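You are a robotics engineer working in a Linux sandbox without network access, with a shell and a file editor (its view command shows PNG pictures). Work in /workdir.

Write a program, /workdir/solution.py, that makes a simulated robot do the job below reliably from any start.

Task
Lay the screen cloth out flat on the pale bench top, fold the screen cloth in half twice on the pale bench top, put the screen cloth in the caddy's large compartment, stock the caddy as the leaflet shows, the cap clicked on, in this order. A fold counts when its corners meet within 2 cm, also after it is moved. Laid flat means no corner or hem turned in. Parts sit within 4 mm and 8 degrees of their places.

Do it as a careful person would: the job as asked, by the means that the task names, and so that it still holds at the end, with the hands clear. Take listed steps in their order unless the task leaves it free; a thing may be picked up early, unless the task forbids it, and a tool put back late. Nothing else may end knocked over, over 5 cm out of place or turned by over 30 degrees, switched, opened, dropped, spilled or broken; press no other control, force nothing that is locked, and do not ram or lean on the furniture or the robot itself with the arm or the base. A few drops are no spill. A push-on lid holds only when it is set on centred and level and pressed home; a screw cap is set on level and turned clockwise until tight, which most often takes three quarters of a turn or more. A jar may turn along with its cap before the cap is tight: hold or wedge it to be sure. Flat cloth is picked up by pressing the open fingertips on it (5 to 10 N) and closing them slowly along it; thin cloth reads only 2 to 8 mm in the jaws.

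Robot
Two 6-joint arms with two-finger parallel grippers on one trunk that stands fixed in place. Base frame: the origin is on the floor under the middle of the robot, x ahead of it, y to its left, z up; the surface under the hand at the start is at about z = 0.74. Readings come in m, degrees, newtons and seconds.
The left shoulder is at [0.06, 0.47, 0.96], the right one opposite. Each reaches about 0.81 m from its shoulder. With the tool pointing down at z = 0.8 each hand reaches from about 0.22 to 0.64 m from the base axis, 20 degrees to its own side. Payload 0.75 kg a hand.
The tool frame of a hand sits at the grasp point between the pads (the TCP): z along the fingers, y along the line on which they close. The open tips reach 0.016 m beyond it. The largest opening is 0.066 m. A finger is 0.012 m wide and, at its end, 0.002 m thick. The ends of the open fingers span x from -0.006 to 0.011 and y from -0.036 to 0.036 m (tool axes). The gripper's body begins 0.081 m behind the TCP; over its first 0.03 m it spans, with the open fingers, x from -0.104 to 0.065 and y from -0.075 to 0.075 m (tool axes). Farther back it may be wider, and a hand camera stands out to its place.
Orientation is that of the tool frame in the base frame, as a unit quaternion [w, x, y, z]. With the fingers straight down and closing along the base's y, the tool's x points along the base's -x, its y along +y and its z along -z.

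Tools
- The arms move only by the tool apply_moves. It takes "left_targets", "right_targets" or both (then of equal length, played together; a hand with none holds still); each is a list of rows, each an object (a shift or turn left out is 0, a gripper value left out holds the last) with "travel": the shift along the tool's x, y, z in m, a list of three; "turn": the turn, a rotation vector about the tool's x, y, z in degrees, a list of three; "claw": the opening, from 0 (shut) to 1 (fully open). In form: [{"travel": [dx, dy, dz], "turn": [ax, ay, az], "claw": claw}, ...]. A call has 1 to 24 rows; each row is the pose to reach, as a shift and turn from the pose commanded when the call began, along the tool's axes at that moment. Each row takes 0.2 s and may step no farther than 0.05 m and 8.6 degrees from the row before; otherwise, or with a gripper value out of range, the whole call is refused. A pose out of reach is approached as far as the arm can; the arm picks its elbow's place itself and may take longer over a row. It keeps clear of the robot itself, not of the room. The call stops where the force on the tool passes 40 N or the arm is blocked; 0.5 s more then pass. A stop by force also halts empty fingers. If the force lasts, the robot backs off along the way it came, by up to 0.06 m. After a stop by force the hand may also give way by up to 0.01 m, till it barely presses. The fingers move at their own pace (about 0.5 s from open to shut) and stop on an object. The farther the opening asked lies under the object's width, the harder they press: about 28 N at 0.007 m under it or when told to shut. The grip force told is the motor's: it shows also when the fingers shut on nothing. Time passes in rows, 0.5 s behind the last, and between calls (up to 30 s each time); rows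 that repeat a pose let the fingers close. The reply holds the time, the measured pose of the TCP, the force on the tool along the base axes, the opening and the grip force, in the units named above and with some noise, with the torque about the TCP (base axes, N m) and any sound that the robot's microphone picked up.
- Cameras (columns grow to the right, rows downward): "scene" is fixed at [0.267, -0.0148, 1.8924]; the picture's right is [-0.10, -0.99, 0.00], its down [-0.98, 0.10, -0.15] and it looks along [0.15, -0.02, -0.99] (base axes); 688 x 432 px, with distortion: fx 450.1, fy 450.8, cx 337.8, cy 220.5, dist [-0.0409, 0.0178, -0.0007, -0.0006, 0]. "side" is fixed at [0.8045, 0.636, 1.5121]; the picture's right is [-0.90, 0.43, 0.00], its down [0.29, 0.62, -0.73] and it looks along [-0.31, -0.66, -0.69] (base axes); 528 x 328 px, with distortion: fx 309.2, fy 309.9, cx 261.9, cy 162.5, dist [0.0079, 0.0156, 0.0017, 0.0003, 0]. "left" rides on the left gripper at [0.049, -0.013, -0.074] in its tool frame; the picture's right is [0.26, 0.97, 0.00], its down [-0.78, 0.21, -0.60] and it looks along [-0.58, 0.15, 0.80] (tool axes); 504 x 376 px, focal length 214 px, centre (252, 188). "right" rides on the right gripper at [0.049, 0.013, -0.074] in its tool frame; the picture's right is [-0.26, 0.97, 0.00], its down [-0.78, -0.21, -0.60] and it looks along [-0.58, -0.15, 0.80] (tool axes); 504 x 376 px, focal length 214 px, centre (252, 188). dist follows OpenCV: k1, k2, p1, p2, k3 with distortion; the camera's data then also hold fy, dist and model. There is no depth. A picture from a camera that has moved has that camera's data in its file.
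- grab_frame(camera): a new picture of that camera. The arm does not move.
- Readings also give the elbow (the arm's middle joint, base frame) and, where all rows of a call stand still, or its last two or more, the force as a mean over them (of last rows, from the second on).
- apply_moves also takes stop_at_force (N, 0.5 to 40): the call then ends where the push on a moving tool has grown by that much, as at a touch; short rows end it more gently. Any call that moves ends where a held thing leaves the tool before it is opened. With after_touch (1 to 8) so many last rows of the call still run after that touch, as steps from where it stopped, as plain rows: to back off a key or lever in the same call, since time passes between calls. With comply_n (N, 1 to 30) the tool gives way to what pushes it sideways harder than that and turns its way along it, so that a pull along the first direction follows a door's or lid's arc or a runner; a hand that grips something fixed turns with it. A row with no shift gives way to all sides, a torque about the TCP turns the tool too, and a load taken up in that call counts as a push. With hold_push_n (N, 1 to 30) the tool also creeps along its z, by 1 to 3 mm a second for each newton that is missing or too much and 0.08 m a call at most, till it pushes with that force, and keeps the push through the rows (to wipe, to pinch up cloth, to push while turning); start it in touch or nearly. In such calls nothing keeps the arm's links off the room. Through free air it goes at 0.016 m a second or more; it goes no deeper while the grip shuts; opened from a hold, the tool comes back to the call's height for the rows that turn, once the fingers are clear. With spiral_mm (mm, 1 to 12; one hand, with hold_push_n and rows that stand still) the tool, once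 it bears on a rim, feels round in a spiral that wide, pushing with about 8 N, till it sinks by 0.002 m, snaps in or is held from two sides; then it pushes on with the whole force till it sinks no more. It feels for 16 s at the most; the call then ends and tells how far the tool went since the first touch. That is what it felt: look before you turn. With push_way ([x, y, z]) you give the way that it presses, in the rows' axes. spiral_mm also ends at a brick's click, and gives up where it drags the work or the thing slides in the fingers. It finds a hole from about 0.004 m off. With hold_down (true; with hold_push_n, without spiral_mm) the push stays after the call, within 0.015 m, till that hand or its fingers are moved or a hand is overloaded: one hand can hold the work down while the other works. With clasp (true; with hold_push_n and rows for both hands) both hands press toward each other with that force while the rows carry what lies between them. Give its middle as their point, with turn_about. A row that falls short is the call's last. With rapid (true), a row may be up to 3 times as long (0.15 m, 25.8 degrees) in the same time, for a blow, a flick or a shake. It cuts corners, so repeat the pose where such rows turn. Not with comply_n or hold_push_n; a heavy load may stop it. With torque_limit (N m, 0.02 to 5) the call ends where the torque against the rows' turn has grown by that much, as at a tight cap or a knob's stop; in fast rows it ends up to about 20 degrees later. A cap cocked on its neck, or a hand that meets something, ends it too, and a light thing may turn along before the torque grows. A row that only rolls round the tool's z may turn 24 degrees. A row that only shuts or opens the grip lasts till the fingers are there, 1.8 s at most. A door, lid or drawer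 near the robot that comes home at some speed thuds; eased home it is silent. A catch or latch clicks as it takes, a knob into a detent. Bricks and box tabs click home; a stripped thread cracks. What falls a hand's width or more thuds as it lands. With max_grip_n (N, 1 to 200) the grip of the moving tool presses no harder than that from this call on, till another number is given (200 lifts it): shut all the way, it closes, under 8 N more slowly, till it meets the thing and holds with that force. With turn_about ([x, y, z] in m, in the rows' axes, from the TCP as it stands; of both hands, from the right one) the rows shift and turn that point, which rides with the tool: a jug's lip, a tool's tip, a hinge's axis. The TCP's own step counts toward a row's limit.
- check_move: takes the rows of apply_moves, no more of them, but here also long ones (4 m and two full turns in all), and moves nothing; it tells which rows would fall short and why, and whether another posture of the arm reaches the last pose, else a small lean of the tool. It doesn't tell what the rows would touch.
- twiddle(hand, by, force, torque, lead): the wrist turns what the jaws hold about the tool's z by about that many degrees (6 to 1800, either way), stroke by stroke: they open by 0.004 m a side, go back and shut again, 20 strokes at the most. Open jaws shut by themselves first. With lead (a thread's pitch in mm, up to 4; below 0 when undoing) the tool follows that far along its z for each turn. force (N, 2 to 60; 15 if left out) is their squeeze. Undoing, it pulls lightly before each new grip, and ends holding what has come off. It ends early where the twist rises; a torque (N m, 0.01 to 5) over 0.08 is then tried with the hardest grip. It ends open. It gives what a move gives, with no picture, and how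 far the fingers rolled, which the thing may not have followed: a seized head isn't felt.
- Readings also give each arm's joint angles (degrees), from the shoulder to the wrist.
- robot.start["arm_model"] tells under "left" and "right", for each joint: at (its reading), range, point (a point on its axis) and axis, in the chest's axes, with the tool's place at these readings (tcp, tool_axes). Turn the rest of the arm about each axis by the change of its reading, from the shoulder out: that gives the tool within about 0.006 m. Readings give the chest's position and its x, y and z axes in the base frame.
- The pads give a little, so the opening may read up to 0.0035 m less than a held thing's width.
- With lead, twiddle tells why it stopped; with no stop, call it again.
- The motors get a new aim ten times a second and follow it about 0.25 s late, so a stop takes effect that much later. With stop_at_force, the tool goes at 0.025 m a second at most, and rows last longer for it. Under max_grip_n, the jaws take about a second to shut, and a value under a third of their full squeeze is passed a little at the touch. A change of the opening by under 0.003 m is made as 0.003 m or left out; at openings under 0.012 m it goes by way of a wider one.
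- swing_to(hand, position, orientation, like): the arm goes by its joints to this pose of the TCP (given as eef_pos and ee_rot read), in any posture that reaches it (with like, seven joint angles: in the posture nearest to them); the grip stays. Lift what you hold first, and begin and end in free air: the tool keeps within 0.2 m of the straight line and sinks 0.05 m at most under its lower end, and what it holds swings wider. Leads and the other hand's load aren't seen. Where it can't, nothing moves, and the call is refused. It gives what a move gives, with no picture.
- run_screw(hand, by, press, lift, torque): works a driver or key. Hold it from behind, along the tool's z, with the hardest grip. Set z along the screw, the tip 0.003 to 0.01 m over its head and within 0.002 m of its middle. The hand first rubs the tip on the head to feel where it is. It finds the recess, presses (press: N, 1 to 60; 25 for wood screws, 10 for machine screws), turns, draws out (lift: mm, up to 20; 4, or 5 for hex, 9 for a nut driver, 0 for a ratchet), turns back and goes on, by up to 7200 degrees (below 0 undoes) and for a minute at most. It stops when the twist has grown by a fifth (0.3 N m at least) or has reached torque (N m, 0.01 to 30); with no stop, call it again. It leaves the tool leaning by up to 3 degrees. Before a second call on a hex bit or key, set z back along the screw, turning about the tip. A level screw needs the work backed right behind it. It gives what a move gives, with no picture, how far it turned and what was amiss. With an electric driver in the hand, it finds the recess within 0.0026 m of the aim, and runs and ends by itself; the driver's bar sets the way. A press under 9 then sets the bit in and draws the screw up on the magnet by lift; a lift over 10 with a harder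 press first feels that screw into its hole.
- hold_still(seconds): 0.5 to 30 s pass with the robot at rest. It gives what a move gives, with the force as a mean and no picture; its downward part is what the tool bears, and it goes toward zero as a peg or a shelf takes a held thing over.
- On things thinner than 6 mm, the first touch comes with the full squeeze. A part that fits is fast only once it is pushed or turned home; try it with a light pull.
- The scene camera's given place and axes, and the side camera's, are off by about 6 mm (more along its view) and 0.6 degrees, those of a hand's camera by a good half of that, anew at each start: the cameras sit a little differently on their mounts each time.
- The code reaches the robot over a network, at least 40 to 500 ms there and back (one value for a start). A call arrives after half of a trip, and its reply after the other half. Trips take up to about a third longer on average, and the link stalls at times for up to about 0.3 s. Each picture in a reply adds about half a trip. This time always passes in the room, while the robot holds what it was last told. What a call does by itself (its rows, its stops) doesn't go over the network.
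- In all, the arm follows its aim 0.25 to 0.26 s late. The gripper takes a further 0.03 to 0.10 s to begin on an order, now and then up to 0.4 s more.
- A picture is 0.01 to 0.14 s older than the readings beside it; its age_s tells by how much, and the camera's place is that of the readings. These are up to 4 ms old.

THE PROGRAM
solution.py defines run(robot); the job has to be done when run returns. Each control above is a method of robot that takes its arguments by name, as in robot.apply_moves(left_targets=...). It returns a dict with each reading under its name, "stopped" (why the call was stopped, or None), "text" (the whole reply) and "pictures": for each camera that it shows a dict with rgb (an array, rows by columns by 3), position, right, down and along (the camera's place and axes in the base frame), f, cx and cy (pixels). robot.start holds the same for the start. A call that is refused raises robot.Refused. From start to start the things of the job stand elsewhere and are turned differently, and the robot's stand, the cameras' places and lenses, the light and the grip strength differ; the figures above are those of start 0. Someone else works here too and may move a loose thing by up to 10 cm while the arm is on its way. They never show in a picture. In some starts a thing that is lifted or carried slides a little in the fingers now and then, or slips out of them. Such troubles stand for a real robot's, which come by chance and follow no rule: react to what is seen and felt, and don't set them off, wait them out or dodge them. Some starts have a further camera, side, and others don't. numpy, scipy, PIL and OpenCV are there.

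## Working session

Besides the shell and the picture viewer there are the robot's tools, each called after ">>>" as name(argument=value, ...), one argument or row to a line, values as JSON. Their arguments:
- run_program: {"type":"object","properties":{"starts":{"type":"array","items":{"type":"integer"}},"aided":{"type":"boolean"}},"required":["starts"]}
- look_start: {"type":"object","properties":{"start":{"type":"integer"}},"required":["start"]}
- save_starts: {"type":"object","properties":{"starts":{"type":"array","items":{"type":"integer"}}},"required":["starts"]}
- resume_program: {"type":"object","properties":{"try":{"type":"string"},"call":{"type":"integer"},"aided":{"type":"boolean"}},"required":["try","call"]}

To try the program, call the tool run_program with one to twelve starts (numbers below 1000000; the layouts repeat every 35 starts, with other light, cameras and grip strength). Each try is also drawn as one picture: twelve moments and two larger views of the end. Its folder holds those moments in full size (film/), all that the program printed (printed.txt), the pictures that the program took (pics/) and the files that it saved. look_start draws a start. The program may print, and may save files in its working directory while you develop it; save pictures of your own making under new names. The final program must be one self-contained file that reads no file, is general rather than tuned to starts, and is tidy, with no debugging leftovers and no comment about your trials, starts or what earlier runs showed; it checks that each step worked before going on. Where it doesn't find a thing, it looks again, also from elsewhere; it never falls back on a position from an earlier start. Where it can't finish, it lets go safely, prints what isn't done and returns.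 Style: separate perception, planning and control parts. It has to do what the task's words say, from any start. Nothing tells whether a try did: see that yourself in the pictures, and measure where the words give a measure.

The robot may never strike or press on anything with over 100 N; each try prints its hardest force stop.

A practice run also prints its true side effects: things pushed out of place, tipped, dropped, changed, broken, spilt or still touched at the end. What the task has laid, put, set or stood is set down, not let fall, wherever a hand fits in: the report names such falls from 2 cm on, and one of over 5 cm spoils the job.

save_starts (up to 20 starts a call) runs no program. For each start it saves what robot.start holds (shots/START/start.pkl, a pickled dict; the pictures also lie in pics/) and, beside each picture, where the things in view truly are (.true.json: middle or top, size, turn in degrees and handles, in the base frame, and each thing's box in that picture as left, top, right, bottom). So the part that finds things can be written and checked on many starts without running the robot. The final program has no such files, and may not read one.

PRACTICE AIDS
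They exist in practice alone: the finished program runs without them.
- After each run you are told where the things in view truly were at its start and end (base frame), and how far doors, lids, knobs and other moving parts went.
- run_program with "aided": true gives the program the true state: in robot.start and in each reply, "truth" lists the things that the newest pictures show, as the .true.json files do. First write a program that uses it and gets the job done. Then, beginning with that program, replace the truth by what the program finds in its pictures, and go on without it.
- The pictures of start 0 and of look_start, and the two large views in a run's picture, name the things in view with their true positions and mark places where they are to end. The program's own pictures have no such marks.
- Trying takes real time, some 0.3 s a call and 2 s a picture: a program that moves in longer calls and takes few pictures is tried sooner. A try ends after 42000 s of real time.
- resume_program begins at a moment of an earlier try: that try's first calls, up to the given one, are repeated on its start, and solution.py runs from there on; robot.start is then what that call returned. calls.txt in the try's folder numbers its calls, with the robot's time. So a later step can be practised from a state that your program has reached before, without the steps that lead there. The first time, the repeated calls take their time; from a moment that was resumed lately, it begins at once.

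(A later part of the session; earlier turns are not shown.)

```bash
cd /workdir/dev; cat a23.py | head -30; cat > a41.py <<'E'
import pickle,glob,numpy as np,re
D=[];Z=[]
for f in sorted(glob.glob('/workdir/runs/06[67]_start*/c*_f*.pkl')):
    t=pickle.load(open(f,'rb'))['truth'].get('screen cloth')
    if not t or t['lies_open']<0.93: continue
    C=np.array(t['corners']);O=np.array(t['own_corners'])
    for k,o in enumerate(O):
        d=np.linalg.norm(C-o,axis=1); j=d.argmin()
        if d[j]>0.002: D.append((round(1000*d[j]),k,round(1000*o[2]-740),round(1000*C[j,2]-740)))
        if o[2]>0.752: Z.append((f.split('runs/')[1],k,round(1000*o[2]-740)))
import collections
print(sorted(collections.Counter(d[0] for d in D).items()))
print(sorted(set(D))[:150])
print(sorted(collections.Counter(z[2] for z in Z).items()))
seen=set()
for z in Z:
    s=z[0].split('/')[0]
    if s not in seen and z[2]>16: seen.add(s); print(z)
E
python3 a41.py
```

```text
from fake import *
import lib,time,glob,pickle,re,sys
lib.log=lambda *a:None; lib.mm=lambda a:np.round(1000*np.asarray(a,float)).astype(int).tolist()
def loadc(f):
    d=pickle.load(open(f,'rb')); b=fake_bench(0,0); b.corner=d['corner']; b.tray=replace(TRAY,middle=d['tray'][0],yaw=d['tray'][1]); b.caddy=replace(CADDY,middle=d['caddy'][0],yaw=d['caddy'][1])
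    b.loose={BRUSH:resting(BRUSH,b.tray.middle,BENCH_Z+LINING)}; b.cloth=Outline(d['outline'])
    v=d['view']; V=View.__new__(View); V.rgb=v['rgb']; V.pose=Pose(v['place'],v['axes']); V.focal=v['focal']; V.centre=v['centre']; V.distortion=v['dist']; V.cache={}; V.hidden=v['hidden']; V.joints=None
    return b,V,d
def files(run): return sorted(glob.glob('/workdir/runs/%s_start*/c*.pkl'%run),key=lambda f:(int(re.search(r'start(\d+)',f)[1]),int(re.search(r'/c(\d+)',f)[1])))
if __name__=='__main__':
  for f in files('041')[::2]:
    b,V,d=loadc(f); t=time.time(); g=plan_deep_hold(ERR,b,d['held'].reshape(-1,2),0); H=whole_hems(b.cloth,d['held'].reshape(-1,2))
    if b.cloth.share<0.68 and not g: continue
    out='%s:%s %.2f hems %s'%(re.search(r'start(\d+)',f)[1],f.split('_')[-1][:-4],b.cloth.share,[round(float(c),1) for c,_ in H[:4]])
    if g:
        paths,key=raising_bar(ERR,b,g); start,tw=bar_between(g); ways=TOWARDS if (b.cloth.middle-start[:2])@direction(start[3]+90)>0 else AWAY
        key[4]=0.265; P=plan_bar_lay(ERR,b,key,tw,0.22,ways,sheet_shape(0.265,0.22,0.115),[(0,0.067),(0,0.058),(-0.035,0.008),(-0.035,0.002)])
        out+=' %s %s'%('near' if ways is TOWARDS else 'far',P and (P[1],[(lib.mm(P[0][s][-1].tip[:2]),round(float(P[0][s][-1].axes[2,1]),2)) for s in SIDES]))
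    t1=time.time()-t; t=time.time(); F=b.cloth.frame()
    if b.cloth.share>0.68: out+=' pulls %s'%[bool(plan_pull(ERR,b,c)) for c in (F[::2],F[1::2])]
    print(out,'%.1f %.1f'%(t1,time.time()-t))
  b,V,d=loadc(glob.glob('/workdir/runs/041_start1/c*_f2.pkl')[0]); c=d['truth']['swab tube']['centre']; p=V.project(np.array([c[0],c[1],0.83])).round().astype(int)
  T=tints(V)[p[1]-7:p[1]+8:2,p[0]-7:p[0]+8:2]; np.set_printoptions(precision=2,suppress=True,linewidth=200); print(V.rgb[p[1],p[0]]); print(T[3:5,2:6].reshape(-1,3).T); print(TUBE)
[(9, 1), (13, 19), (14, 101), (15, 65), (16, 7), (17, 5), (18, 10), (19, 2), (20, 4), (22, 1), (24, 7), (25, 6), (26, 6), (27, 5), (28, 10), (29, 12), (30, 1), (31, 2), (35, 1), (37, 1), (42, 1)]
[(9, 2, 1, 9), (13, 1, 1, 1), (13, 1, 1, 4), (13, 1, 1, 12), (13, 1, 3, 8), (13, 1, 10, 1), (13, 1, 10, 4), (13, 1, 18, 7), (13, 1, 19, 11), (13, 2, 16, 4), (13, 3, 1, 1), (13, 3, 1, 5), (13, 3, 1, 8), (13, 3, 1, 12), (13, 3, 22, 12), (14, 0, 1, 1), (14, 0, 1, 3), (14, 1, 1, 1), (14, 1, 1, 2), (14, 1, 1, 3), (14, 1, 1, 4), (14, 1, 1, 6), (14, 1, 1, 7), (14, 1, 1, 8), (14, 1, 1, 11), (14, 1, 1, 13), (14, 1, 1, 14), (14, 1, 2, 1), (14, 1, 10, 1), (14, 1, 11, 1), (14, 1, 11, 7), (14, 1, 12, 1), (14, 1, 12, 9), (14, 1, 13, 1), (14, 1, 17, 5), (14, 1, 18, 6), (14, 1, 18, 7), (14, 1, 18, 8), (14, 1, 19, 8), (14, 1, 19, 9), (14, 1, 19, 11), (14, 2, 16, 3), (14, 2, 17, 4), (14, 3, 1, 1), (14, 3, 1, 3), (14, 3, 1, 4), (14, 3, 1, 7), (14, 3, 1, 8), (14, 3, 2, 1), (14, 3, 3, 5), (14, 3, 12, 9), (14, 3, 16, 4), (14, 3, 16, 14), (14, 3, 17, 6), (14, 3, 18, 6), (14, 3, 18, 7), (14, 3, 18, 15), (14, 3, 19, 9), (14, 3, 20, 10), (14, 3, 20, 11), (14, 3, 23, 12), (14, 3, 23, 13), (14, 3, 23, 14), (15, 0, 1, 1), (15, 0, 1, 5), (15, 1, 1, 1), (15, 1, 1, 2), (15, 1,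 1, 3), (15, 1, 1, 4), (15, 1, 1, 6), (15, 1, 10, 4), (15, 1, 11, 1), (15, 1, 11, 8), (15, 1, 13, 1), (15, 1, 13, 9), (15, 1, 18, 5), (15, 1, 18, 6), (15, 1, 18, 7), (15, 1, 20, 10), (15, 1, 21, 10), (15, 2, 21, 7), (15, 2, 23, 11), (15, 3, 1, 1), (15, 3, 1, 2), (15, 3, 1, 3), (15, 3, 1, 4), (15, 3, 1, 5), (15, 3, 2, 1), (15, 3, 3, 1), (15, 3, 12, 9), (15, 3, 13, 8), (15, 3, 15, 9), (15, 3, 17, 4), (15, 3, 18, 6), (15, 3, 19, 7), (15, 3, 20, 11), (15, 3, 21, 10), (15, 3, 22, 13), (15, 3, 24, 13), (16, 1, 1, 2), (16, 3, 2, 8), (16, 3, 10, 6), (16, 3, 12, 5), (16, 3, 13, 1), (16, 3, 18, 10), (17, 1, 1, 8), (17, 1, 4, 4), (17, 3, 2, 7), (17, 3, 2, 8), (17, 3, 18, 6), (18, 1, 1, 10), (18, 1, 2, 5), (18, 3, 1, 8), (18, 3, 1, 9), (18, 3, 11, 10), (18, 3, 18, 2), (19, 3, 1, 7), (19, 3, 24, 8), (20, 3, 1, 6), (20, 3, 13, 10), (20, 3, 14, 1), (22, 3, 2, 1), (24, 0, 1, 14), (24, 1, 2, 10), (24, 3, 13, 1), (25, 0, 1, 12), (25, 1, 3, 9), (25, 3, 1, 10), (25, 3, 1, 11), (25, 3, 1, 14), (26, 0, 1, 10), (26, 0, 1, 12), (26, 3, 2, 7), (26, 3, 2, 9), (26, 3, 3, 8), (27, 1, 1, 12), (27, 3, 1, 4), (27, 3, 4, 10), (27, 3, 6, 10), (28, 0, 1, 2), (28, 3, 1, 1), (28, 3, 1, 6), (28, 3, 3, 1), (28, 3, 3, 6), (28, 3, 10, 8), (28, 3, 13, 9), (28, 3, 16, 1), (29, 3, 1, 1), (29, 3, 2, 1), (29, 3, 3, 1)]
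[(13, 33), (14, 14), (15, 12), (16, 13), (17, 12), (18, 27), (19, 15), (20, 12), (21, 6), (22, 2), (23, 8), (24, 5)]
('066_start12/c396_f17.pkl', 2, 17)
('066_start23/c454_f23.pkl', 3, 19)
('066_start31/c414_f20.pkl', 1, 19)
('066_start6/c241_f7.pkl', 1, 20)
('067_start36/c1003_f58.pkl', 3, 19)
('067_start38/c694_f41.pkl', 1, 18)
('067_start39/c808_f43.pkl', 1, 18)
('067_start40/c1011_f56.pkl', 3, 19)
('067_start42/c293_f14.pkl', 3, 18)
('067_start45/c472_f27.pkl', 3, 23)
('067_start48/c1057_f61.pkl', 3, 20)
('067_start49/c1000_f56.pkl', 3, 18)
('067_start52/c558_f28.pkl', 1, 18)
```

```bash
cd /workdir/runs; grep -E "corners|DID|area" 066_start6/log.txt | sed -n 1,60p | cut -c1-230; cat ../dev/x3.py ../dev/t17.py ../dev/var.py
```

```text
[90 t198] f0 corners [[629, 241, 752], [568, 267, 741], [420, 227, 743], [575, 79, 751]] gaps [67, 210, 171, 153, 188, 214] open 0.31 top 0.805 
[90 t198] f0 area 0.302 sides [151.4, 162.8, 167.9, 118.4] bulge [43.2, 27.6, 31.6, 16.5] miss [22.4, 10.2, 30.8, 17.5] 
[100 t233] DID strip
[106 t248] f1 corners [[607, 336, 741], [488, 234, 746], [487, 74, 741], [462, 169, 743]] gaps [157, 288, 221, 160, 70, 98] open 0.31 top 0.788 
[106 t248] f1 area 0.306 sides [293.7, 17.3, 281.2, 62.5] bulge [62.7, 2.8, 18.3, 6.9] miss [38.1, 33.2, 27.4, 7.7] 
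[116 t283] DID strip
[151 t357] f2 corners [[431, 44, 741], [494, 143, 784], [607, 345, 751], [459, 169, 741]] gaps [125, 349, 128, 234, 61, 230] open 0.32 top 0.784 
[151 t357] f2 area 0.293 sides [296.9, 92.3, 349.1, 40.4] bulge [23.2, 11.1, 25.3, 3.2] miss [3668.8, 19.1, -0.6, 17.0] 
[164 t390] hang corners [[437, -193, 1068], [468, -23, 1016], [432, 197, 1102], [442, -33, 946]] gaps [180, 392, 201, 239, 75, 278] open 0.2 top 1.102 
[165 t396] DID shallow away gap 349
[174 t415] f3 corners [[546, -207, 746], [523, -32, 741], [544, 198, 751], [426, -44, 741]] gaps [177, 405, 202, 231, 98, 269] open 0.32 top 0.767 
[174 t415] f3 area 0.296 sides [383.9, 3.8, 397.2, 29.9] bulge [37.8, 0.4, 13.8, 2.4] miss [83.0, 2.7, 0.1, 801.3] 
[187 t450] hang corners [[454, -158, 835], [447, 111, 888], [427, 149, 1088], [418, -132, 1067]] gaps [274, 399, 236, 205, 303, 282] open 0.13 top 1.096 
[188 t457] DID shallow towards gap 244
[196 t473] f4 corners [[548, -171, 741], [504, 98, 746], [292, 148, 751], [270, -128, 741]] gaps [273, 409, 281, 218, 325, 277] open 0.83 top 0.765 
[196 t473] f4 area 0.815 sides [272.1, 276.7, 258.1, 241.8] bulge [4.9, 13.0, 11.4, 28.3] miss [-0.0, 5.9, 7.6, 3.1] 
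[207 t502] hang corners [[415, -146, 1060], [442, -120, 861], [443, 148, 844], [412, 149, 1051]] gaps [202, 366, 295, 269, 331, 209] open 0.09 top 1.1 
[208 t509] DID deep towards gap 254 flap 37
[216 t531] f5 corners [[327, -158, 741], [525, -135, 759], [545, 135, 748], [317, 128, 741]] gaps [200, 365, 286, 271, 336, 228] open 0.73 top 0.763 
[216 t531] f5 area 0.717 sides [221.7, 280.8, 208.5, 264.1] bulge [9.6, 3.1, 20.6, 5.1] miss [3.3, 9.3, 4.9, 21.1] 
[224 t555] DID pull [[542.0, -70.5], [329.0, -70.1]]
[229 t564] f6 corners [[278, -165, 741], [551, -125, 759], [544, 146, 749], [304, 125, 741]] gaps [277, 409, 291, 271, 352, 241] open 0.91 top 0.768 
[229 t564] f6 area 0.904 sides [236.0, 284.4, 286.1, 264.1] bulge [3.8, 21.9, 22.0, 5.6] miss [4.0, 0.4, 4.6, 23.9] 
[236 t585] DID pull [[550.3, 113.8], [299.8, 87.3]]
[241 t594] f7 corners [[286, -158, 741], [553, -127, 760], [568, 143, 748], [276, 122, 741]] gaps [269, 413, 280, 271, 373, 293] open 0.94 top 0.76 
[241 t594] f7 area 0.936 sides [286.5, 275.0, 271.3, 270.4] bulge [2.8, 5.7, 15.7, 11.3] miss [4.4, 5.2, 6.9, 23.1] 
[248 t613] DID pull [[307.3, 122.0], [312.0, -157.0]]
[253 t621] f8 corners [[284, -164, 741], [553, -127, 760], [568, 142, 748], [275, 131, 741]] gaps [272, 418, 295, 270, 380, 293] open 0.95 top 0.76 
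[253 t621] f8 area 0.953 sides [285.6, 289.1, 277.6, 265.3] bulge [3.0, 6.3, 19.2, 6.9] miss [5.4, 4.8, 6.9, 22.7] 
[260 t642] DID pull [[278.4, 128.9], [567.2, -146.7]]
[265 t652] f9 corners [[284, -159, 741], [558, -125, 759], [564, 149, 748], [267, 137, 741]] gaps [277, 416, 296, 274, 392, 297] open 0.99 top 0.759 
[265 t652] f9 area 0.986 sides [290.4, 291.3, 287.1, 267.6] bulge [2.0, 5.9, 21.6, 3.4] miss [1.6, 3.9, 4.3, 22.6] 
[271 t671] DID k [580.4, -145.6]
[275 t678] f10 corners [[284, -159, 741], [571, -130, 756], [563, 149, 747], [267, 137, 741]] gaps [289, 416, 296, 279, 405, 296] open 0.98 top 0.756 
[275 t678] f10 area 0.977 sides [288.5, 291.3, 287.5, 276.7] bulge [2.1, 6.1, 6.9, 5.0] miss [3.8, 4.4, 5.1, 8.6] 
[285 t707] hang corners [[429, -141, 862], [433, 140, 869], [426, 153, 1052], [436, -141, 1039]] gaps [281, 350, 177, 184, 328, 294] open 0.07 top 1.097 
[286 t713] DID deep towards gap 257 flap 31
[294 t736] f11 corners [[527, -161, 741], [523, 125, 757], [307, 138, 742], [320, -153, 741]] gaps [286, 371, 207, 217, 345, 291] open 0.78 top 0.77 
[294 t736] f11 area 0.768 sides [287.9, 218.3, 284.5, 215.6] bulge [12.5, 7.5, 5.4, 4.0] miss [1.6, 4.4, 7.0, 7.8] 
[301 t758] DID pull [[305.3, 101.7], [532.0, 98.5]]
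[306 t767] f12 corners [[532, -171, 741], [556, 116, 757], [269, 142, 749], [319, -144, 741]] gaps [288, 409, 215, 288, 352, 290] open 0.88 top 0.769 
[306 t767] f12 area 0.876 sides [285.3, 226.5, 285.4, 286.8] bulge [12.1, 4.5, 5.4, 5.6] miss [5.4, 0.9, 6.2, 7.2] 
[313 t788] DID pull [[302.3, -116.9], [536.8, -145.4]]
[318 t797] f13 corners [[539, -174, 742], [556, 113, 757], [275, 143, 749], [282, -148, 741]] gaps [288, 413, 258, 283, 379, 291] open 0.95 top 0.757 
[318 t797] f13 area 0.936 sides [286.4, 267.4, 285.1, 283.0] bulge [6.4, 3.4, 4.0, 5.9] miss [4.0, 7.3, 6.0, 6.9] FLAT
[325 t819] DID pull [[279.0, -5.5], [551.0, -31.2]]
[330 t828] f14 corners [[535, -158, 741], [534, 122, 757], [249, 140, 749], [297, -147, 741]] gaps [280, 413, 238, 286, 359, 291] open 0.92 top 0.757 
[330 t828] f14 area 0.920 sides [287.4, 250.3, 278.3, 284.2] bulge [20.5, 3.2, 4.8, 4.4] miss [8.9, 2.0, 6.0, 7.0] 
[337 t849] DID pull [[280.7, -149.9], [539.4, 123.4]]
[342 t858] f15 corners [[521, -166, 741], [534, 113, 753], [257, 126, 747], [279, -164, 741]] gaps [280, 394, 242, 277, 377, 291] open 0.9 top 0.756 
[342 t858] f15 area 0.890 sides [286.9, 251.0, 280.4, 274.1] bulge [10.7, 3.3, 4.9, 2.1] miss [3.4, 4.6, 6.0, 6.1] 
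[349 t878] DID pull [[262.0, -137.9], [522.0, -139.5]]
[354 t888] f16 corners [[548, -160, 741], [535, 115, 753], [253, 119, 748], [287, -168, 741]] gaps [276, 406, 261, 282, 376, 289] open 0.9 top 0.756 
[354 t888] f16 area 0.906 sides [278.9, 283.7, 270.1, 273.3] bulge [2.6, 10.1, 5.0, 9.1] miss [5.5, 3.5, 9.5, 10.5] 
[361 t908] DID pull [[540.0, -80.6], [273.0, -83.8]]
[366 t917] f17 corners [[550, -157, 741], [536, 116, 753], [252, 117, 748], [298, -170, 741]] gaps [274, 405, 252, 284, 372, 291] open 0.91 top 0.755 
[366 t917] f17 area 0.914 sides [280.0, 286.3, 261.7, 272.2] bulge [2.3, 15.9, 4.3, 8.6] miss [6.6, 2.6, 9.7, 7.1] 
[377 t947] hang corners [[433, 150, 863], [411, 146, 1056], [425, -139, 1038], [422, -114, 859]] gaps [194, 338, 264, 286, 326, 181] open 0.06 top 1.097 
[378 t953] DID deep towards gap 261 flap 33
[386 t976] f18 corners [[531, 136, 741], [318, 125, 755], [311, -148, 746], [536, -145, 741]] gaps [214, 359, 281, 273, 347, 225] open 0.71 top 0.772 
ORD=[None]; REF=[None]
def setup(bench):
    closed,inw=bench.cloth.side_facing(bench.fold_faces); REF[0]=(closed,inw); rt=direction(heading(inw)-90)
    C=tc(); r=np.argsort(C[:,:2]@rt); R=sorted(r[2:],key=lambda i:C[i,2]); L=sorted(r[:2],key=lambda i:C[i,2]); ORD[0]=[R[1],R[0],L[0],L[1]]
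def tr(tag):
    C=tc()[ORD[0]]*1000; rig=RIG[0]; m,n=REF[0]; I=lambda a:np.round(a).astype(int)
    log('TR',tag,'u',I((C[:,:2]-1000*m)@direction(heading(n)-90)),'v',I((C[:,:2]-1000*m)@n),'z',I(C[:,2]-740),'max %.0f xy %.0f'%(length(C[:,None]-C[None]).max(),length((C[:,None]-C[None])[...,:2]).max()),'top',TRUTH['screen cloth']['top_z'],'w',[a.width for a in rig.arms.values()])
def see(rig,tag,cams=('side',)):
    for c in cams:
        try: shot(rig.look(c),tag+'_'+c)
        except rig.robot.Refused: shot(rig.look('scene'),tag+'_scene')
    tr(tag)
def drag_to(rig,bench,place,way,stations):
    real=bench.compartment; bench.compartment=lambda:replace(real(),middle=np.array(place),yaw=way+90)
    draw_by_spine(rig,bench,stations); bench.compartment=real; bench.fold_faces=direction(way); look_at_cloth(rig,bench); layers(bench,ORD[0])
FILM+=['ridge','both']
def clog(tag):
    if ORD[0] is not None and tag[0]!='f': tr(tag)
_follow=follow
def follow(rig,paths,**o):
    if len(paths)==2:
        k=int(np.argmax([p.tip[2] for p in paths['left']]))+1
        _follow(rig,{s:p[:k] for s,p in paths.items()}); see(rig,'hang',('side',)); paths={s:p[k:] for s,p in paths.items()}
    _follow(rig,paths,**o)
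def mid_hook(bench): layers(bench,ORD[0])
def run(robot):
    rig=begin(robot,ST)
    try:
        bench=Bench(rig.look('scene',2)); bench.fold_faces=rig.extra['faces']; setup(bench); tr('start')
        fold_again(rig,bench); look_at_cloth(rig,bench); layers(bench,ORD[0]); log(lies_folded(bench.cloth,2))
        put_in_caddy(rig,bench); look_at_cloth(rig,bench); layers(bench,ORD[0]); log(lies_in_caddy(bench))
    except Exception: log(traceback.format_exc())
    log('real',time.time()-T0)
ST='067_start52/st2_187.pkl'
```

```bash
cd /workdir; cat src/50_control.py src/60_setup.py
```

```text
# ======================================================================================
# Control: soft arms that follow true poses
# ======================================================================================

ROW_TIME, ROWS_PER_CALL = 0.2, 24
ROW_SHIFT, ROW_TURN = 0.048, 8.2


def quaternion(axes):
    x, y, z, w = Rotation.from_matrix(axes).as_quat()
    return [float(w), float(x), float(y), float(z)]


def eased(count):
    """Shares of a way after each of count rows, with a soft start and stop."""
    t = np.arange(1, count + 1) / count
    return t - 0.6 * np.sin(2 * np.pi * t) / (2 * np.pi)


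def rows_needed(start, goal, speed):
    turn = np.degrees(length(turn_vector(start.axes.T @ goal.axes)))
    return int(np.ceil(1.6 * max(length(goal.place - start.place) / (speed * ROW_TIME), turn / 7.0, 0.6)))


def straight(start, goal, speed=0.15, count=None):
    """Poses that take the fingertips along a straight line."""
    turn = turn_vector(start.axes.T @ goal.axes)
    return [Pose.with_tip(start.tip + t * (goal.tip - start.tip), start.axes @ turn_matrix(t * turn))
            for t in eased(count or rows_needed(start, goal, speed))]


def around(side, start, goal, speed=0.2):
    """Poses that take the hand round its shoulder, never twisting the wrist past its stop."""
    def coordinates(pose):
        reach = pose.place - SHOULDER[side]
        axes = rot_z(-heading(reach)) @ pose.axes
        axis = np.cross(-UP, axes[:, 2])
        lean = unit(axis) * np.arctan2(length(axis), -axes[2, 2])
        twist = heading((turn_matrix(-lean) @ axes @ FINGERS_DOWN)[:, 0])
        return np.r_[heading(reach), length(reach[:2]), reach[2], twist, lean]

    def pose_at(c):
        return Pose(SHOULDER[side] + at_height(c[1] * direction(c[0]), c[2]),
                    rot_z(c[0]) @ turn_matrix(c[4:]) @ rot_z(c[3]) @ FINGERS_DOWN)

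    first, change = coordinates(start), coordinates(goal) - coordinates(start)
    fine = [pose_at(first + t * change) for t in np.linspace(0, 1, 9)]
    count = int(np.ceil(sum(rows_needed(a, b, speed) - 0.5 for a, b in zip(fine, fine[1:]))))
    return [pose_at(first + t * change) for t in eased(count)]


class Arm:
    """One arm: its errors, where it was told to be, and where the motors say it is."""

    def __init__(self, side):
        self.side, self.errors = side, ArmErrors(side)
        self.joints = self.command = self.aim = None
        self.way, self.trim = np.ones(6), np.zeros(6)
        self.width = self.opening = FULL_OPENING
        self.force, self.in_step, self.misses = np.zeros(3), False, 0

    def update(self, reply):
        w, x, y, z = reply[self.side + "_ee_rot"]
        read = Pose(np.array(reply[self.side + "_eef_pos"]), Rotation.from_quat([x, y, z, w]).as_matrix())
        self.joints, self.width = inverse(self.side, read), reply[self.side + "_gripper_width"]
        self.force = np.array(reply.get(self.side + "_mean force", reply[self.side + "_contact_force"]))

    @property
    def pose(self):
        return self.errors.true_pose(self.joints)

    @property
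    def goal(self):
        return self.errors.true_pose(self.aim)

    def lag(self):
        """By how much each joint stays off its command, from weight and from friction."""
        shoulder, elbow, wrist = gravity_levers(self.aim)
        sag = np.array([0, 3.0 * shoulder, 1.6 * elbow, 0, 1.2 * wrist, 0])
        friction = np.array([0.13, 0.17 + 1.7 * shoulder, 0.45, 0.08, 0.2, 0.18])
        return sag - friction * self.way + self.trim

    def command_for(self, pose):
        """Take aim at a true pose and give the pose to command for it."""
        aim = self.errors.motor_angles(pose)
        self.way = np.clip(self.way + (aim - self.aim) / 0.08, -1, 1)
        self.aim = aim
        return forward(self.side, aim - self.lag())

    def lost_command(self):
        """After a stop, the commanded pose is the measured one."""
        self.aim, self.way, self.in_step = self.joints.copy(), np.zeros(6), False
        self.command = forward(self.side, self.aim)


class Rig:
    """The robot: moves in true poses, and pictures with true camera poses."""

    def __init__(self, robot):
        self.robot, self.arms = robot, {side: Arm(side) for side in SIDES}
        self.scene_pose, self.reply, self.heard = None, None, ""
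        self.take(robot.start)
        for arm in self.arms.values():
            arm.lost_command()

    def take(self, reply):
        self.reply, self.heard = reply, self.heard + str(reply.get("heard") or "")
        for arm in self.arms.values():
            arm.update(reply)
        return reply

    @property
    def errors(self):
        return {side: arm.errors for side, arm in self.arms.items()}

    def swing(self, side, pose):
        """Go to a pose through free air; this also makes the commanded pose known exactly."""
        arm = self.arms[side]
        for short in (0.0, 0.01, 0.03):
            arm.trim, arm.in_step = np.zeros(6), True
            arm.command = arm.command_for(pose.shifted(short * unit(SHOULDER[side] - pose.place)))
            try:
                if self.take(self.robot.swing_to(hand=side, position=arm.command.place.tolist(),
                                                 orientation=quaternion(arm.command.axes)))["stopped"]:
                    arm.lost_command()
                return
            except self.robot.Refused:
                log('REFUSED swing', side, traceback.format_exc()[-300:])  #D
                arm.lost_command()
        raise Mishap(f"the {side} arm cannot get to its pose")

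    def play(self, paths, openings=None, **options):
        """Follow a list of true poses with each hand named; openings gives widths, one or one a row."""
        openings = openings or {}
        count = max([len(path) for path in paths.values()] + [np.size(widths) for widths in openings.values()])
        padded = lambda items: list(items) + [items[-1]] * (count - len(items))
        sides = [side for side in SIDES if side in paths or side in openings]
        commands = {side: [self.arms[side].command_for(pose) for pose in padded(paths[side])] if side in paths
                    else [self.arms[side].command] * count for side in sides}
        widths = {side: padded(np.atleast_1d(openings[side])) for side in openings}
        steps, last = [], {side: self.arms[side].command for side in sides}
        for i in range(count):
            pieces = max(self.pieces(last[side], commands[side][i]) for side in sides)
            for k in range(1, pieces + 1):
                steps.append({side: (self.between(last[side], commands[side][i], k / pieces),
                                     widths[side][i] if side in widths else None) for side in sides})
            last = {side: commands[side][i] for side in sides}
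        size = int(np.ceil(len(steps) / np.ceil(len(steps) / ROWS_PER_CALL)))
        for first in range(0, len(steps), size):
            chunk = steps[first:first + size]
            rows = {side + "_targets": [self.row(self.arms[side], *step[side]) for step in chunk] for side in sides}
            reply = self.take(self.robot.apply_moves(**rows, **options))
            for side in sides:
                self.arms[side].command, width = chunk[-1][side]
                if width is not None:
                    self.arms[side].opening = width
                if reply["stopped"]:
                    self.arms[side].lost_command()
            if reply["stopped"]:
                break
        return reply

    @staticmethod
    def pieces(start, goal):
        turn = np.degrees(length(turn_vector(start.axes.T @ goal.axes)))
        return int(max(length(goal.place - start.place) / ROW_SHIFT, turn / ROW_TURN)) + 1

    @staticmethod
    def between(start, goal, share):
        return Pose(start.place + share * (goal.place - start.place),
                    start.axes @ turn_matrix(share * turn_vector(start.axes.T @ goal.axes)))

    @staticmethod
    def row(arm, pose, width):
        row = {"travel": arm.command.local(pose.place).tolist(),
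               "turn": np.degrees(turn_vector(arm.command.axes.T @ pose.axes)).tolist()}
        if width is not None:
            row["claw"] = float(np.clip(width / FULL_OPENING, 0, 1))
        return row

    def move(self, side, *poses, speed=0.15, opening=None, **options):
        """Go straight through the poses, one after the other."""
        stations = [self.arms[side].goal, *poses]
        path = [pose for a, b in zip(stations, stations[1:]) for pose in straight(a, b, speed)]
        return self.play({side: path}, None if opening is None else {side: opening}, **options)

    def glide(self, goals, speed=0.15, openings=None, **options):
        """Take each hand named straight to its goal, all in the same time."""
        count = max(rows_needed(self.arms[side].goal, goal, speed) for side, goal in goals.items())
        return self.play({side: straight(self.arms[side].goal, goal, count=count) for side, goal in goals.items()},
                         openings, **options)

    def travel(self, goals, speed=0.25, openings=None):
        """Take each hand named round its shoulder to its goal, clear of the other arm."""
        paths = transit({side: arm.goal for side, arm in self.arms.items()}, goals, speed)
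        if paths is None:
            for side in SIDES:
                self.play({side: around(side, self.arms[side].goal, stowed(side), speed)})
            paths = transit({side: arm.goal for side, arm in self.arms.items()}, goals, speed)
        if paths is None:
            raise Mishap("the arms are in each other's way")
        return self.play(paths, openings)

    def resume(self, side):
        """After a stop or a move that fell short, make the commanded pose known again."""
        self.swing(side, self.arms[side].pose.shifted(UP * 0.01))

    def withdraw(self, side):
        """Draw the hand back along its fingers to a safe height."""
        arm = self.arms[side]
        if arm.pose.tip[2] < SAFE_Z - 0.018:
            self.move(side, drawn_back(arm.goal))
        if not arm.in_step or length(arm.pose.tip - arm.goal.tip) > 0.006:
            self.resume(side)
            if arm.pose.tip[2] < SAFE_Z - 0.018:
                self.move(side, drawn_back(arm.goal))

    def stow(self, *sides):
        for side in sides:
            self.withdraw(side)
        away = [side for side in sides if length(self.arms[side].goal.place - stowed(side).place) > 0.02]
        if away:
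            self.travel({side: stowed(side) for side in away}, speed=0.3)

    def fetch(self, side, pose, opening):
        """Bring one empty hand to a pose in free air, with the other out of the way."""
        self.stow(*(other for other in SIDES if other != side))
        self.withdraw(side)
        self.travel({side: pose}, openings={side: opening})
        self.withdraw(side)

    def settle(self, side, tolerance=0.001, tries=3):
        """In free air, trim the command until the hand is at its goal."""
        arm = self.arms[side]
        for _ in range(tries):
            if length(arm.pose.tip - arm.goal.tip) < tolerance:
                break
            error = arm.aim - arm.joints
            turned = (error * arm.way < 0) & (abs(error) > 0.1)
            arm.trim -= np.where(turned, 0.0, error * (abs(error) > 0.03))
            arm.way = np.where(turned, np.sign(error), arm.way)
            self.play({side: [arm.goal] * 2})

    def ease_down(self, side, pose):
        """Come down to a pose in free air by small steps, trimming the command after each."""
        arm = self.arms[side]
        for height in (0.007, 0.0035, 0.0):
            self.play({side: straight(arm.goal, pose.shifted(UP * height), speed=0.04) + [pose.shifted(UP * height)]})
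            arm.trim -= np.clip(0.8 * (arm.aim - arm.joints), -0.4, 0.4)

    def grip(self, openings, rows=3, **options):
        """Take the fingers of each hand named to a width, evenly over some rows."""
        widths = {side: np.linspace(self.arms[side].width, width, rows + 1)[1:] for side, width in openings.items()}
        return self.play({}, widths, **options)

    def look(self, camera, frames=1):
        pictures = [self.robot.grab_frame(camera=camera)["pictures"][camera] for _ in range(frames)]
        view = View({**pictures[-1], "rgb": np.mean([picture["rgb"] for picture in pictures], axis=0, dtype=np.float32)})
        if camera in SIDES:
            axes = view.pose.axes @ CAMERA_AXES[camera].T
            view.joints = inverse(camera, Pose(view.pose.place - axes @ CAMERA_PLACE[camera], axes))
            arm = self.arms[camera]
            view.pose, view.hidden = arm.errors.camera_pose(view.joints), finger_mask(view, arm.errors.camera_on_hand(), arm.width)
        elif self.scene_pose is not None:
            view.pose = self.scene_pose
        return view


# ======================================================================================
# The job: getting ready
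# ======================================================================================

SURVEY_POSES = {        # azimuth, reach, height, lean, twist
    "left": [(58, 0.42, 0.97, 0, -20), (48, 0.54, 0.95, 0, 30), (45, 0.62, 0.94, 25, -30), (35, 0.48, 0.94, -10, -60),
             (20, 0.42, 0.94, 0, 60), (25, 0.32, 0.95, 10, 0), (60, 0.56, 0.94, 20, -70), (38, 0.46, 0.98, -15, 70)],
    "right": [(50, 0.40, 0.97, 0, -20), (48, 0.54, 0.95, 0, 30), (45, 0.62, 0.94, 25, -30), (28, 0.52, 0.92, -10, -50),
              (10, 0.50, 0.92, 0, 60), (25, 0.32, 0.92, 10, 0), (30, 0.56, 0.90, 15, -70), (35, 0.44, 0.96, -15, 70)]}


def get_ready(rig):
    """Clear the scene camera's view and calibrate the cameras and arms on the bench top."""
    for side in SIDES:
        here = rig.arms[side].pose
        rig.swing(side, Pose(at_height(here.place, max(here.place[2], 1.0)), hand_axes(0)))
    rig.travel({side: stowed(side) for side in SIDES}, openings={side: FULL_OPENING for side in SIDES})
    scene, views = rig.look("scene", 3), {side: [] for side in SIDES}
    given = scene.pose
    for attempt in range(2):
        for side in SIDES:
            for azimuth, reach, z, lean, twist in SURVEY_POSES[side]:
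                rig.travel({side: polar_pose(side, azimuth - 6 * attempt, reach - 0.04 * attempt, z, lean, twist)})
                views[side].append(rig.look(side))
            rig.travel({side: stowed(side)})
        scene.pose, errors = given, {side: ArmErrors(side) for side in SIDES}
        misfit = calibrate(scene, views, errors)
        if misfit < 6:
            rig.scene_pose = scene.pose
            for side in SIDES:
                rig.arms[side].errors = errors[side]
            return scene
    raise Trouble("the cameras could not be calibrated on the bench top")
```

```bash
cd /workdir/dev; python3 build.py >/dev/null; cat > a42.py <<'E'
from a23 import *
for run in sys.argv[1:]:
  for d in sorted(glob.glob('/workdir/runs/%s_start*'%run)):
    L=open(d+'/log.txt').read().split('\n'); last=None
    for i,l in enumerate(L):
        if m:=re.search(r'\] f(\d+) area',l): last=int(m[1])
        if m:=re.search(r'DID k \[(.*)\]',l):
            p=np.array(eval(m[1]))/1000; out=''
            for f in (last,last+1):
                g=glob.glob(d+'/c*_f%d.pkl'%f)
                if not g: continue
                D=pickle.load(open(g[0],'rb')); o=Outline(D['outline']); C=np.array(D['truth']['screen cloth']['own_corners'])
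                F=o.full_corners(); c=F[length(F-p).argmin()]; k=length(C[:,:2]-c).argmin(); u=unit(c-o.middle)
                out+=' | c%d miss %4.1f in %3.0f side %3.0f z %2.0f'%(k,-1000*o.depth(c)[0],1000*(c-C[k,:2])@u,1000*(c-C[k,:2])@[-u[1],u[0]],1000*C[k,2]-740)
            print(d.split('/')[-1],'f%-3d'%last,out)
E
python3 a42.py 055 066 067
```

```text
055_start11 f11   | c0 miss 10.4 in   8 side   3 z  1 | c0 miss  5.6 in   3 side   0 z  1
055_start11 f12   | c1 miss  8.9 in   4 side  -5 z 10 | c1 miss  6.7 in   3 side  -5 z  8
055_start13 f15   | c2 miss  7.6 in  11 side   6 z 15 | c2 miss  7.2 in  11 side   4 z 14
055_start13 f16   | c3 miss 20.8 in  44 side   1 z  1 | c3 miss 16.1 in  41 side   0 z  1
055_start13 f25   | c3 miss 25.2 in  48 side  -1 z  1 | c3 miss 17.2 in  42 side   1 z  1
055_start13 f26   | c0 miss  7.6 in   2 side  -1 z  5 | c0 miss  6.6 in   1 side  -0 z  5
055_start15 f7    | c2 miss  7.6 in   2 side   5 z  1 | c2 miss  7.1 in   2 side   5 z  1
055_start18 f9    | c3 miss 10.0 in  11 side   5 z  5 | c3 miss  5.0 in   8 side   3 z  2
055_start2 f10   | c3 miss  8.4 in   6 side  -8 z  1 | c3 miss  6.1 in   4 side  -8 z  1
055_start5 f17   | c3 miss 16.3 in  20 side  -5 z  1 | c3 miss 11.8 in  16 side  -6 z  1
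055_start8 f8    | c1 miss 10.7 in   6 side  -6 z 17 | c1 miss  6.9 in   2 side  -5 z 13
066_start12 f18   | c1 miss 12.5 in  18 side  -3 z  1 | c1 miss 12.3 in  17 side  -3 z  1
066_start12 f19   | c2 miss 12.6 in   8 side   3 z 16 | c2 miss  9.0 in   3 side   3 z 14
066_start12 f24   | c1 miss 11.4 in  17 side  -3 z  1 | c1 miss 10.6 in  16 side  -4 z  1
066_start12 f25   | c2 miss 12.1 in   7 side   2 z 16 | c2 miss  9.1 in   4 side   2 z 15
066_start12 f32   | c1 miss 11.7 in  11 side   1 z 10 | c1 miss  6.7 in   1 side   0 z  9
066_start23 f17   | c1 miss 11.1 in  13 side  -8 z 13 | c1 miss  6.8 in   8 side  -7 z 11
066_start23 f23   | c3 miss  7.3 in  12 side   8 z 19 | c3 miss  5.3 in   9 side   6 z 15
066_start25 f6    | c1 miss  8.3 in   9 side  -4 z  1 | c1 miss  2.5 in   2 side  -2 z  1
066_start26 f19   | c3 miss 11.5 in  14 side   0 z  1 | c3 miss  6.1 in  11 side  -1 z  1
066_start28 f33   | c1 miss 12.7 in  16 side   1 z  1 | c1 miss 11.2 in  14 side   2 z  1
066_start30 f8    | c1 miss  7.5 in  10 side   3 z  9 | c1 miss  5.0 in   7 side   2 z  7
066_start30 f9    | c3 miss 24.2 in  47 side  -8 z  4 | c3 miss 24.5 in  46 side  -6 z  3
066_start30 f15   | c1 miss  9.9 in  10 side   8 z 15 | c1 miss  6.2 in   6 side   6 z 11
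066_start30 f30   | c1 miss  7.7 in  10 side   1 z 15 | c1 miss  4.4 in   6 side   3 z 12
066_start31 f9    | c1 miss 11.2 in  14 side  -4 z 11 | c1 miss  6.6 in   6 side  -3 z 10
066_start31 f20   | c1 miss 24.1 in  22 side   5 z 19 | c1 miss  6.4 in   4 side   1 z  6
066_start31 f30   | c1 miss 11.3 in   8 side  -1 z  5 | c1 miss  6.0 in   4 side  -3 z  9
066_start32 f10   | c1 miss 10.0 in  14 side  -4 z 10 | c1 miss  4.9 in   6 side  -3 z 11
066_start34 f13   | c0 miss 21.5 in  19 side -13 z 12 | c0 miss 11.8 in  12 side  -7 z  8
066_start34 f14   | c3 miss 12.2 in  22 side   3 z  1 | c3 miss 11.6 in  21 side   2 z  1
066_start34 f18   | c0 miss  6.7 in   7 side  -4 z  9 | c0 miss  6.5 in   6 side  -5 z  8
066_start34 f19   | c3 miss  7.3 in   7 side   2 z  1 | c3 miss  5.1 in   4 side   3 z  1
066_start6 f9    | c1 miss 22.8 in  31 side  -1 z 19 | c1 miss  8.8 in  11 side  -1 z 16
066_start6 f22   | c1 miss 14.2 in  11 side  -2 z 19 | c1 miss  8.5 in   3 side  -5 z 15
067_start36 f58   | c3 miss 15.8 in  11 side   3 z 19 | c3 miss  9.3 in   2 side   3 z 11
067_start36 f67   | c3 miss 11.3 in   3 side   3 z  9 | c3 miss  8.7 in   1 side   3 z  8
067_start38 f8    | c1 miss  7.1 in   7 side   1 z 12 | c1 miss  3.3 in   1 side   1 z  9
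067_start38 f19   | c1 miss 11.0 in  15 side  -1 z 13 | c1 miss  3.3 in   3 side   1 z  9
067_start38 f42   | c3 miss 21.1 in  42 side  -2 z  1 | c3 miss 18.6 in  39 side  -1 z  1
067_start38 f43   | c2 miss  9.4 in   4 side   4 z  1 | c2 miss  5.2 in   0 side   4 z  1
067_start38 f50   | c1 miss  9.7 in  10 side   9 z  1 | c1 miss  3.1 in   1 side   2 z  1
067_start38 f51   | c3 miss 20.9 in  28 side   0 z 18 | c3 miss 12.8 in  13 side   0 z 21
067_start38 f55   | c1 miss 13.2 in  19 side   4 z  1 | c1 miss 11.8 in  20 side  -1 z  1
067_start38 f56   | c2 miss  7.5 in   4 side  -5 z  9 | c2 miss  8.0 in   5 side  -6 z 10
067_start38 f57   | c3 miss 14.2 in  14 side  -1 z 20 | c3 miss 11.3 in  11 side  -0 z 20
067_start38 f62   | c1 miss  8.8 in  13 side   0 z 11 | c1 miss  2.3 in   4 side  -1 z 13
067_start38 f63   | c3 miss  8.1 in   6 side  -3 z  1 | c3 miss  3.3 in   1 side  -0 z  1
067_start38 f64   | c2 miss  6.9 in   2 side   4 z  1 | c2 miss  5.7 in  -0 side   4 z  1
067_start39 f13   | c1 miss  9.3 in   7 side  -6 z  1 | c1 miss  2.7 in  -1 side  -2 z  4
067_start39 f14   | c3 miss  7.1 in   9 side   5 z 12 | c3 miss  3.6 in   3 side   2 z  7
067_start39 f33   | c1 miss 13.5 in  24 side  -6 z  1 | c1 miss  9.2 in  19 side  -4 z  1
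067_start39 f37   | c1 miss 12.1 in  19 side  -5 z  1 | c1 miss  7.5 in  17 side   1 z  1
067_start39 f42   | c1 miss 12.2 in  23 side   3 z 11 | c1 miss  8.7 in  14 side   8 z 18
067_start39 f47   | c1 miss  7.6 in  13 side   6 z 18 | c1 miss  5.6 in   9 side   6 z 17
067_start40 f22   | c1 miss 19.3 in  39 side  10 z  1 | c1 miss 18.1 in  40 side   9 z  2
067_start40 f23   | c3 miss 14.7 in  23 side   1 z 13 | c3 miss 15.0 in  13 side  -0 z 23
067_start40 f27   | c1 miss 18.3 in  38 side   9 z  1 | c1 miss 16.9 in  37 side   5 z  3
067_start40 f28   | c3 miss 15.3 in  15 side  -1 z 24 | c3 miss 14.8 in  12 side  -1 z 23
067_start40 f36   | c1 miss 13.4 in  15 side   4 z 19 | c1 miss 10.2 in   6 side   2 z 21
067_start40 f37   | c3 miss 17.2 in  36 side -14 z  1 | c3 miss 15.9 in  35 side -14 z  2
067_start40 f45   | c1 miss 17.2 in  28 side   6 z 19 | c1 miss 12.4 in  19 side   4 z 18
067_start40 f46   | c3 miss 17.7 in  26 side -11 z  1 | c3 miss 12.9 in  19 side -12 z  1
067_start40 f51   | c1 miss 15.8 in  18 side   8 z  1 | c1 miss 13.4 in  15 side   6 z  1
067_start40 f52   | c3 miss 17.7 in  34 side   0 z 12 | c3 miss 11.2 in  19 side  -2 z 18
067_start40 f57   | c1 miss 14.2 in  16 side   7 z  1 | c1 miss 10.7 in  12 side   4 z  1
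067_start40 f58   | c0 miss  6.6 in   7 side   8 z  1 | c0 miss  6.8 in   7 side   7 z  1
067_start40 f59   | c3 miss 12.7 in  20 side  -2 z 17 | c3 miss  9.5 in  17 side  -4 z 18
067_start40 f65   | c1 miss 14.2 in  32 side   8 z 12 | c1 miss  8.1 in  18 side  10 z 19
067_start40 f66   | c3 miss 12.6 in  15 side  -5 z  1 | c3 miss 11.6 in  15 side  -4 z  1
067_start42 f14   | c3 miss 16.1 in   9 side  -6 z 18 | c3 miss  4.3 in  -4 side  -6 z 10
067_start42 f15   | c1 miss  7.8 in   8 side   2 z  1 | c1 miss  3.5 in   5 side  -0 z  1
067_start42 f32   | c3 miss 14.1 in  19 side  -1 z 18 | c3 miss  6.0 in   8 side  -3 z 10
067_start42 f55   | c3 miss  9.5 in   3 side   4 z 14 | c3 miss  4.9 in  -1 side   5 z 11
067_start42 f56   | c2 miss 11.4 in  19 side  -5 z 21 | c2 miss  6.0 in  11 side  -2 z 18
067_start45 f16   | c3 miss 19.9 in  35 side  -2 z  2 | c3 miss 18.2 in  34 side   0 z  2
067_start45 f20   | c3 miss 17.0 in  30 side  -3 z  1 | c3 miss 18.1 in  31 side  -4 z  1
067_start45 f26   | c3 miss 20.1 in  34 side   9 z 10 | c3 miss 18.7 in  20 side   7 z 23
067_start45 f33   | c3 miss 15.8 in  17 side   7 z 22 | c3 miss 15.3 in  16 side   8 z 23
067_start45 f41   | c3 miss 25.5 in  45 side   3 z  2 | c3 miss 26.5 in  48 side   1 z  3
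067_start45 f42   | c0 miss  7.0 in   3 side  -9 z  4 | c0 miss  5.6 in   1 side  -9 z  3
067_start45 f60   | c3 miss 19.5 in  39 side   8 z  6 | c3 miss 20.1 in  28 side   4 z 24
067_start45 f67   | c3 miss 22.0 in  36 side   2 z  1 | c3 miss 17.5 in  30 side  -1 z  2
067_start48 f36   | c3 miss  7.4 in   1 side   5 z  3 | c3 miss  6.7 in  -1 side   5 z  1
067_start48 f59   | c1 miss  7.8 in  11 side   2 z  1 | c1 miss  2.6 in   5 side  -1 z  1
067_start48 f60   | c3 miss 20.1 in  31 side   5 z 14 | c3 miss  8.5 in   5 side   9 z 20
067_start49 f42   | c3 miss 14.6 in  22 side  11 z  1 | c3 miss 13.6 in  23 side  12 z  2
067_start49 f43   | c1 miss 10.0 in  16 side  -9 z 12 | c1 miss  5.2 in   8 side  -8 z 12
067_start49 f55   | c3 miss  7.4 in  27 side -18 z 18 | c3 miss  4.0 in  18 side -22 z 18
067_start52 f17   | c3 miss 10.6 in  14 side  -0 z  1 | c3 miss  5.0 in   1 side  -1 z  1
067_start52 f30   | c3 miss 16.7 in  27 side  -8 z  1 | c3 miss 11.9 in  20 side  -4 z  1
067_start52 f40   | c3 miss 13.4 in  24 side  -6 z  1 | c3 miss  9.2 in  17 side  -3 z  1
067_start52 f45   | c3 miss 11.0 in  16 side   1 z 13 | c3 miss  6.9 in   8 side   1 z 15
067_start54 f20   | c1 miss  8.5 in   9 side   6 z  1 | c1 miss  7.0 in   7 side   6 z  1
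067_start57 f13   | c1 miss  9.7 in   3 side  -0 z  4 | c1 miss  9.9 in   2 side  -3 z 10
067_start57 f20   | c1 miss 10.7 in   3 side  -4 z  7 | c1 miss  9.7 in   1 side  -5 z 10
067_start57 f26   | c1 miss  6.8 in  16 side   2 z  9 | c1 miss  3.6 in  10 side   3 z  7
067_start57 f32   | c1 miss  8.4 in  15 side   3 z  9 | c1 miss  6.7 in  14 side   5 z  8
```

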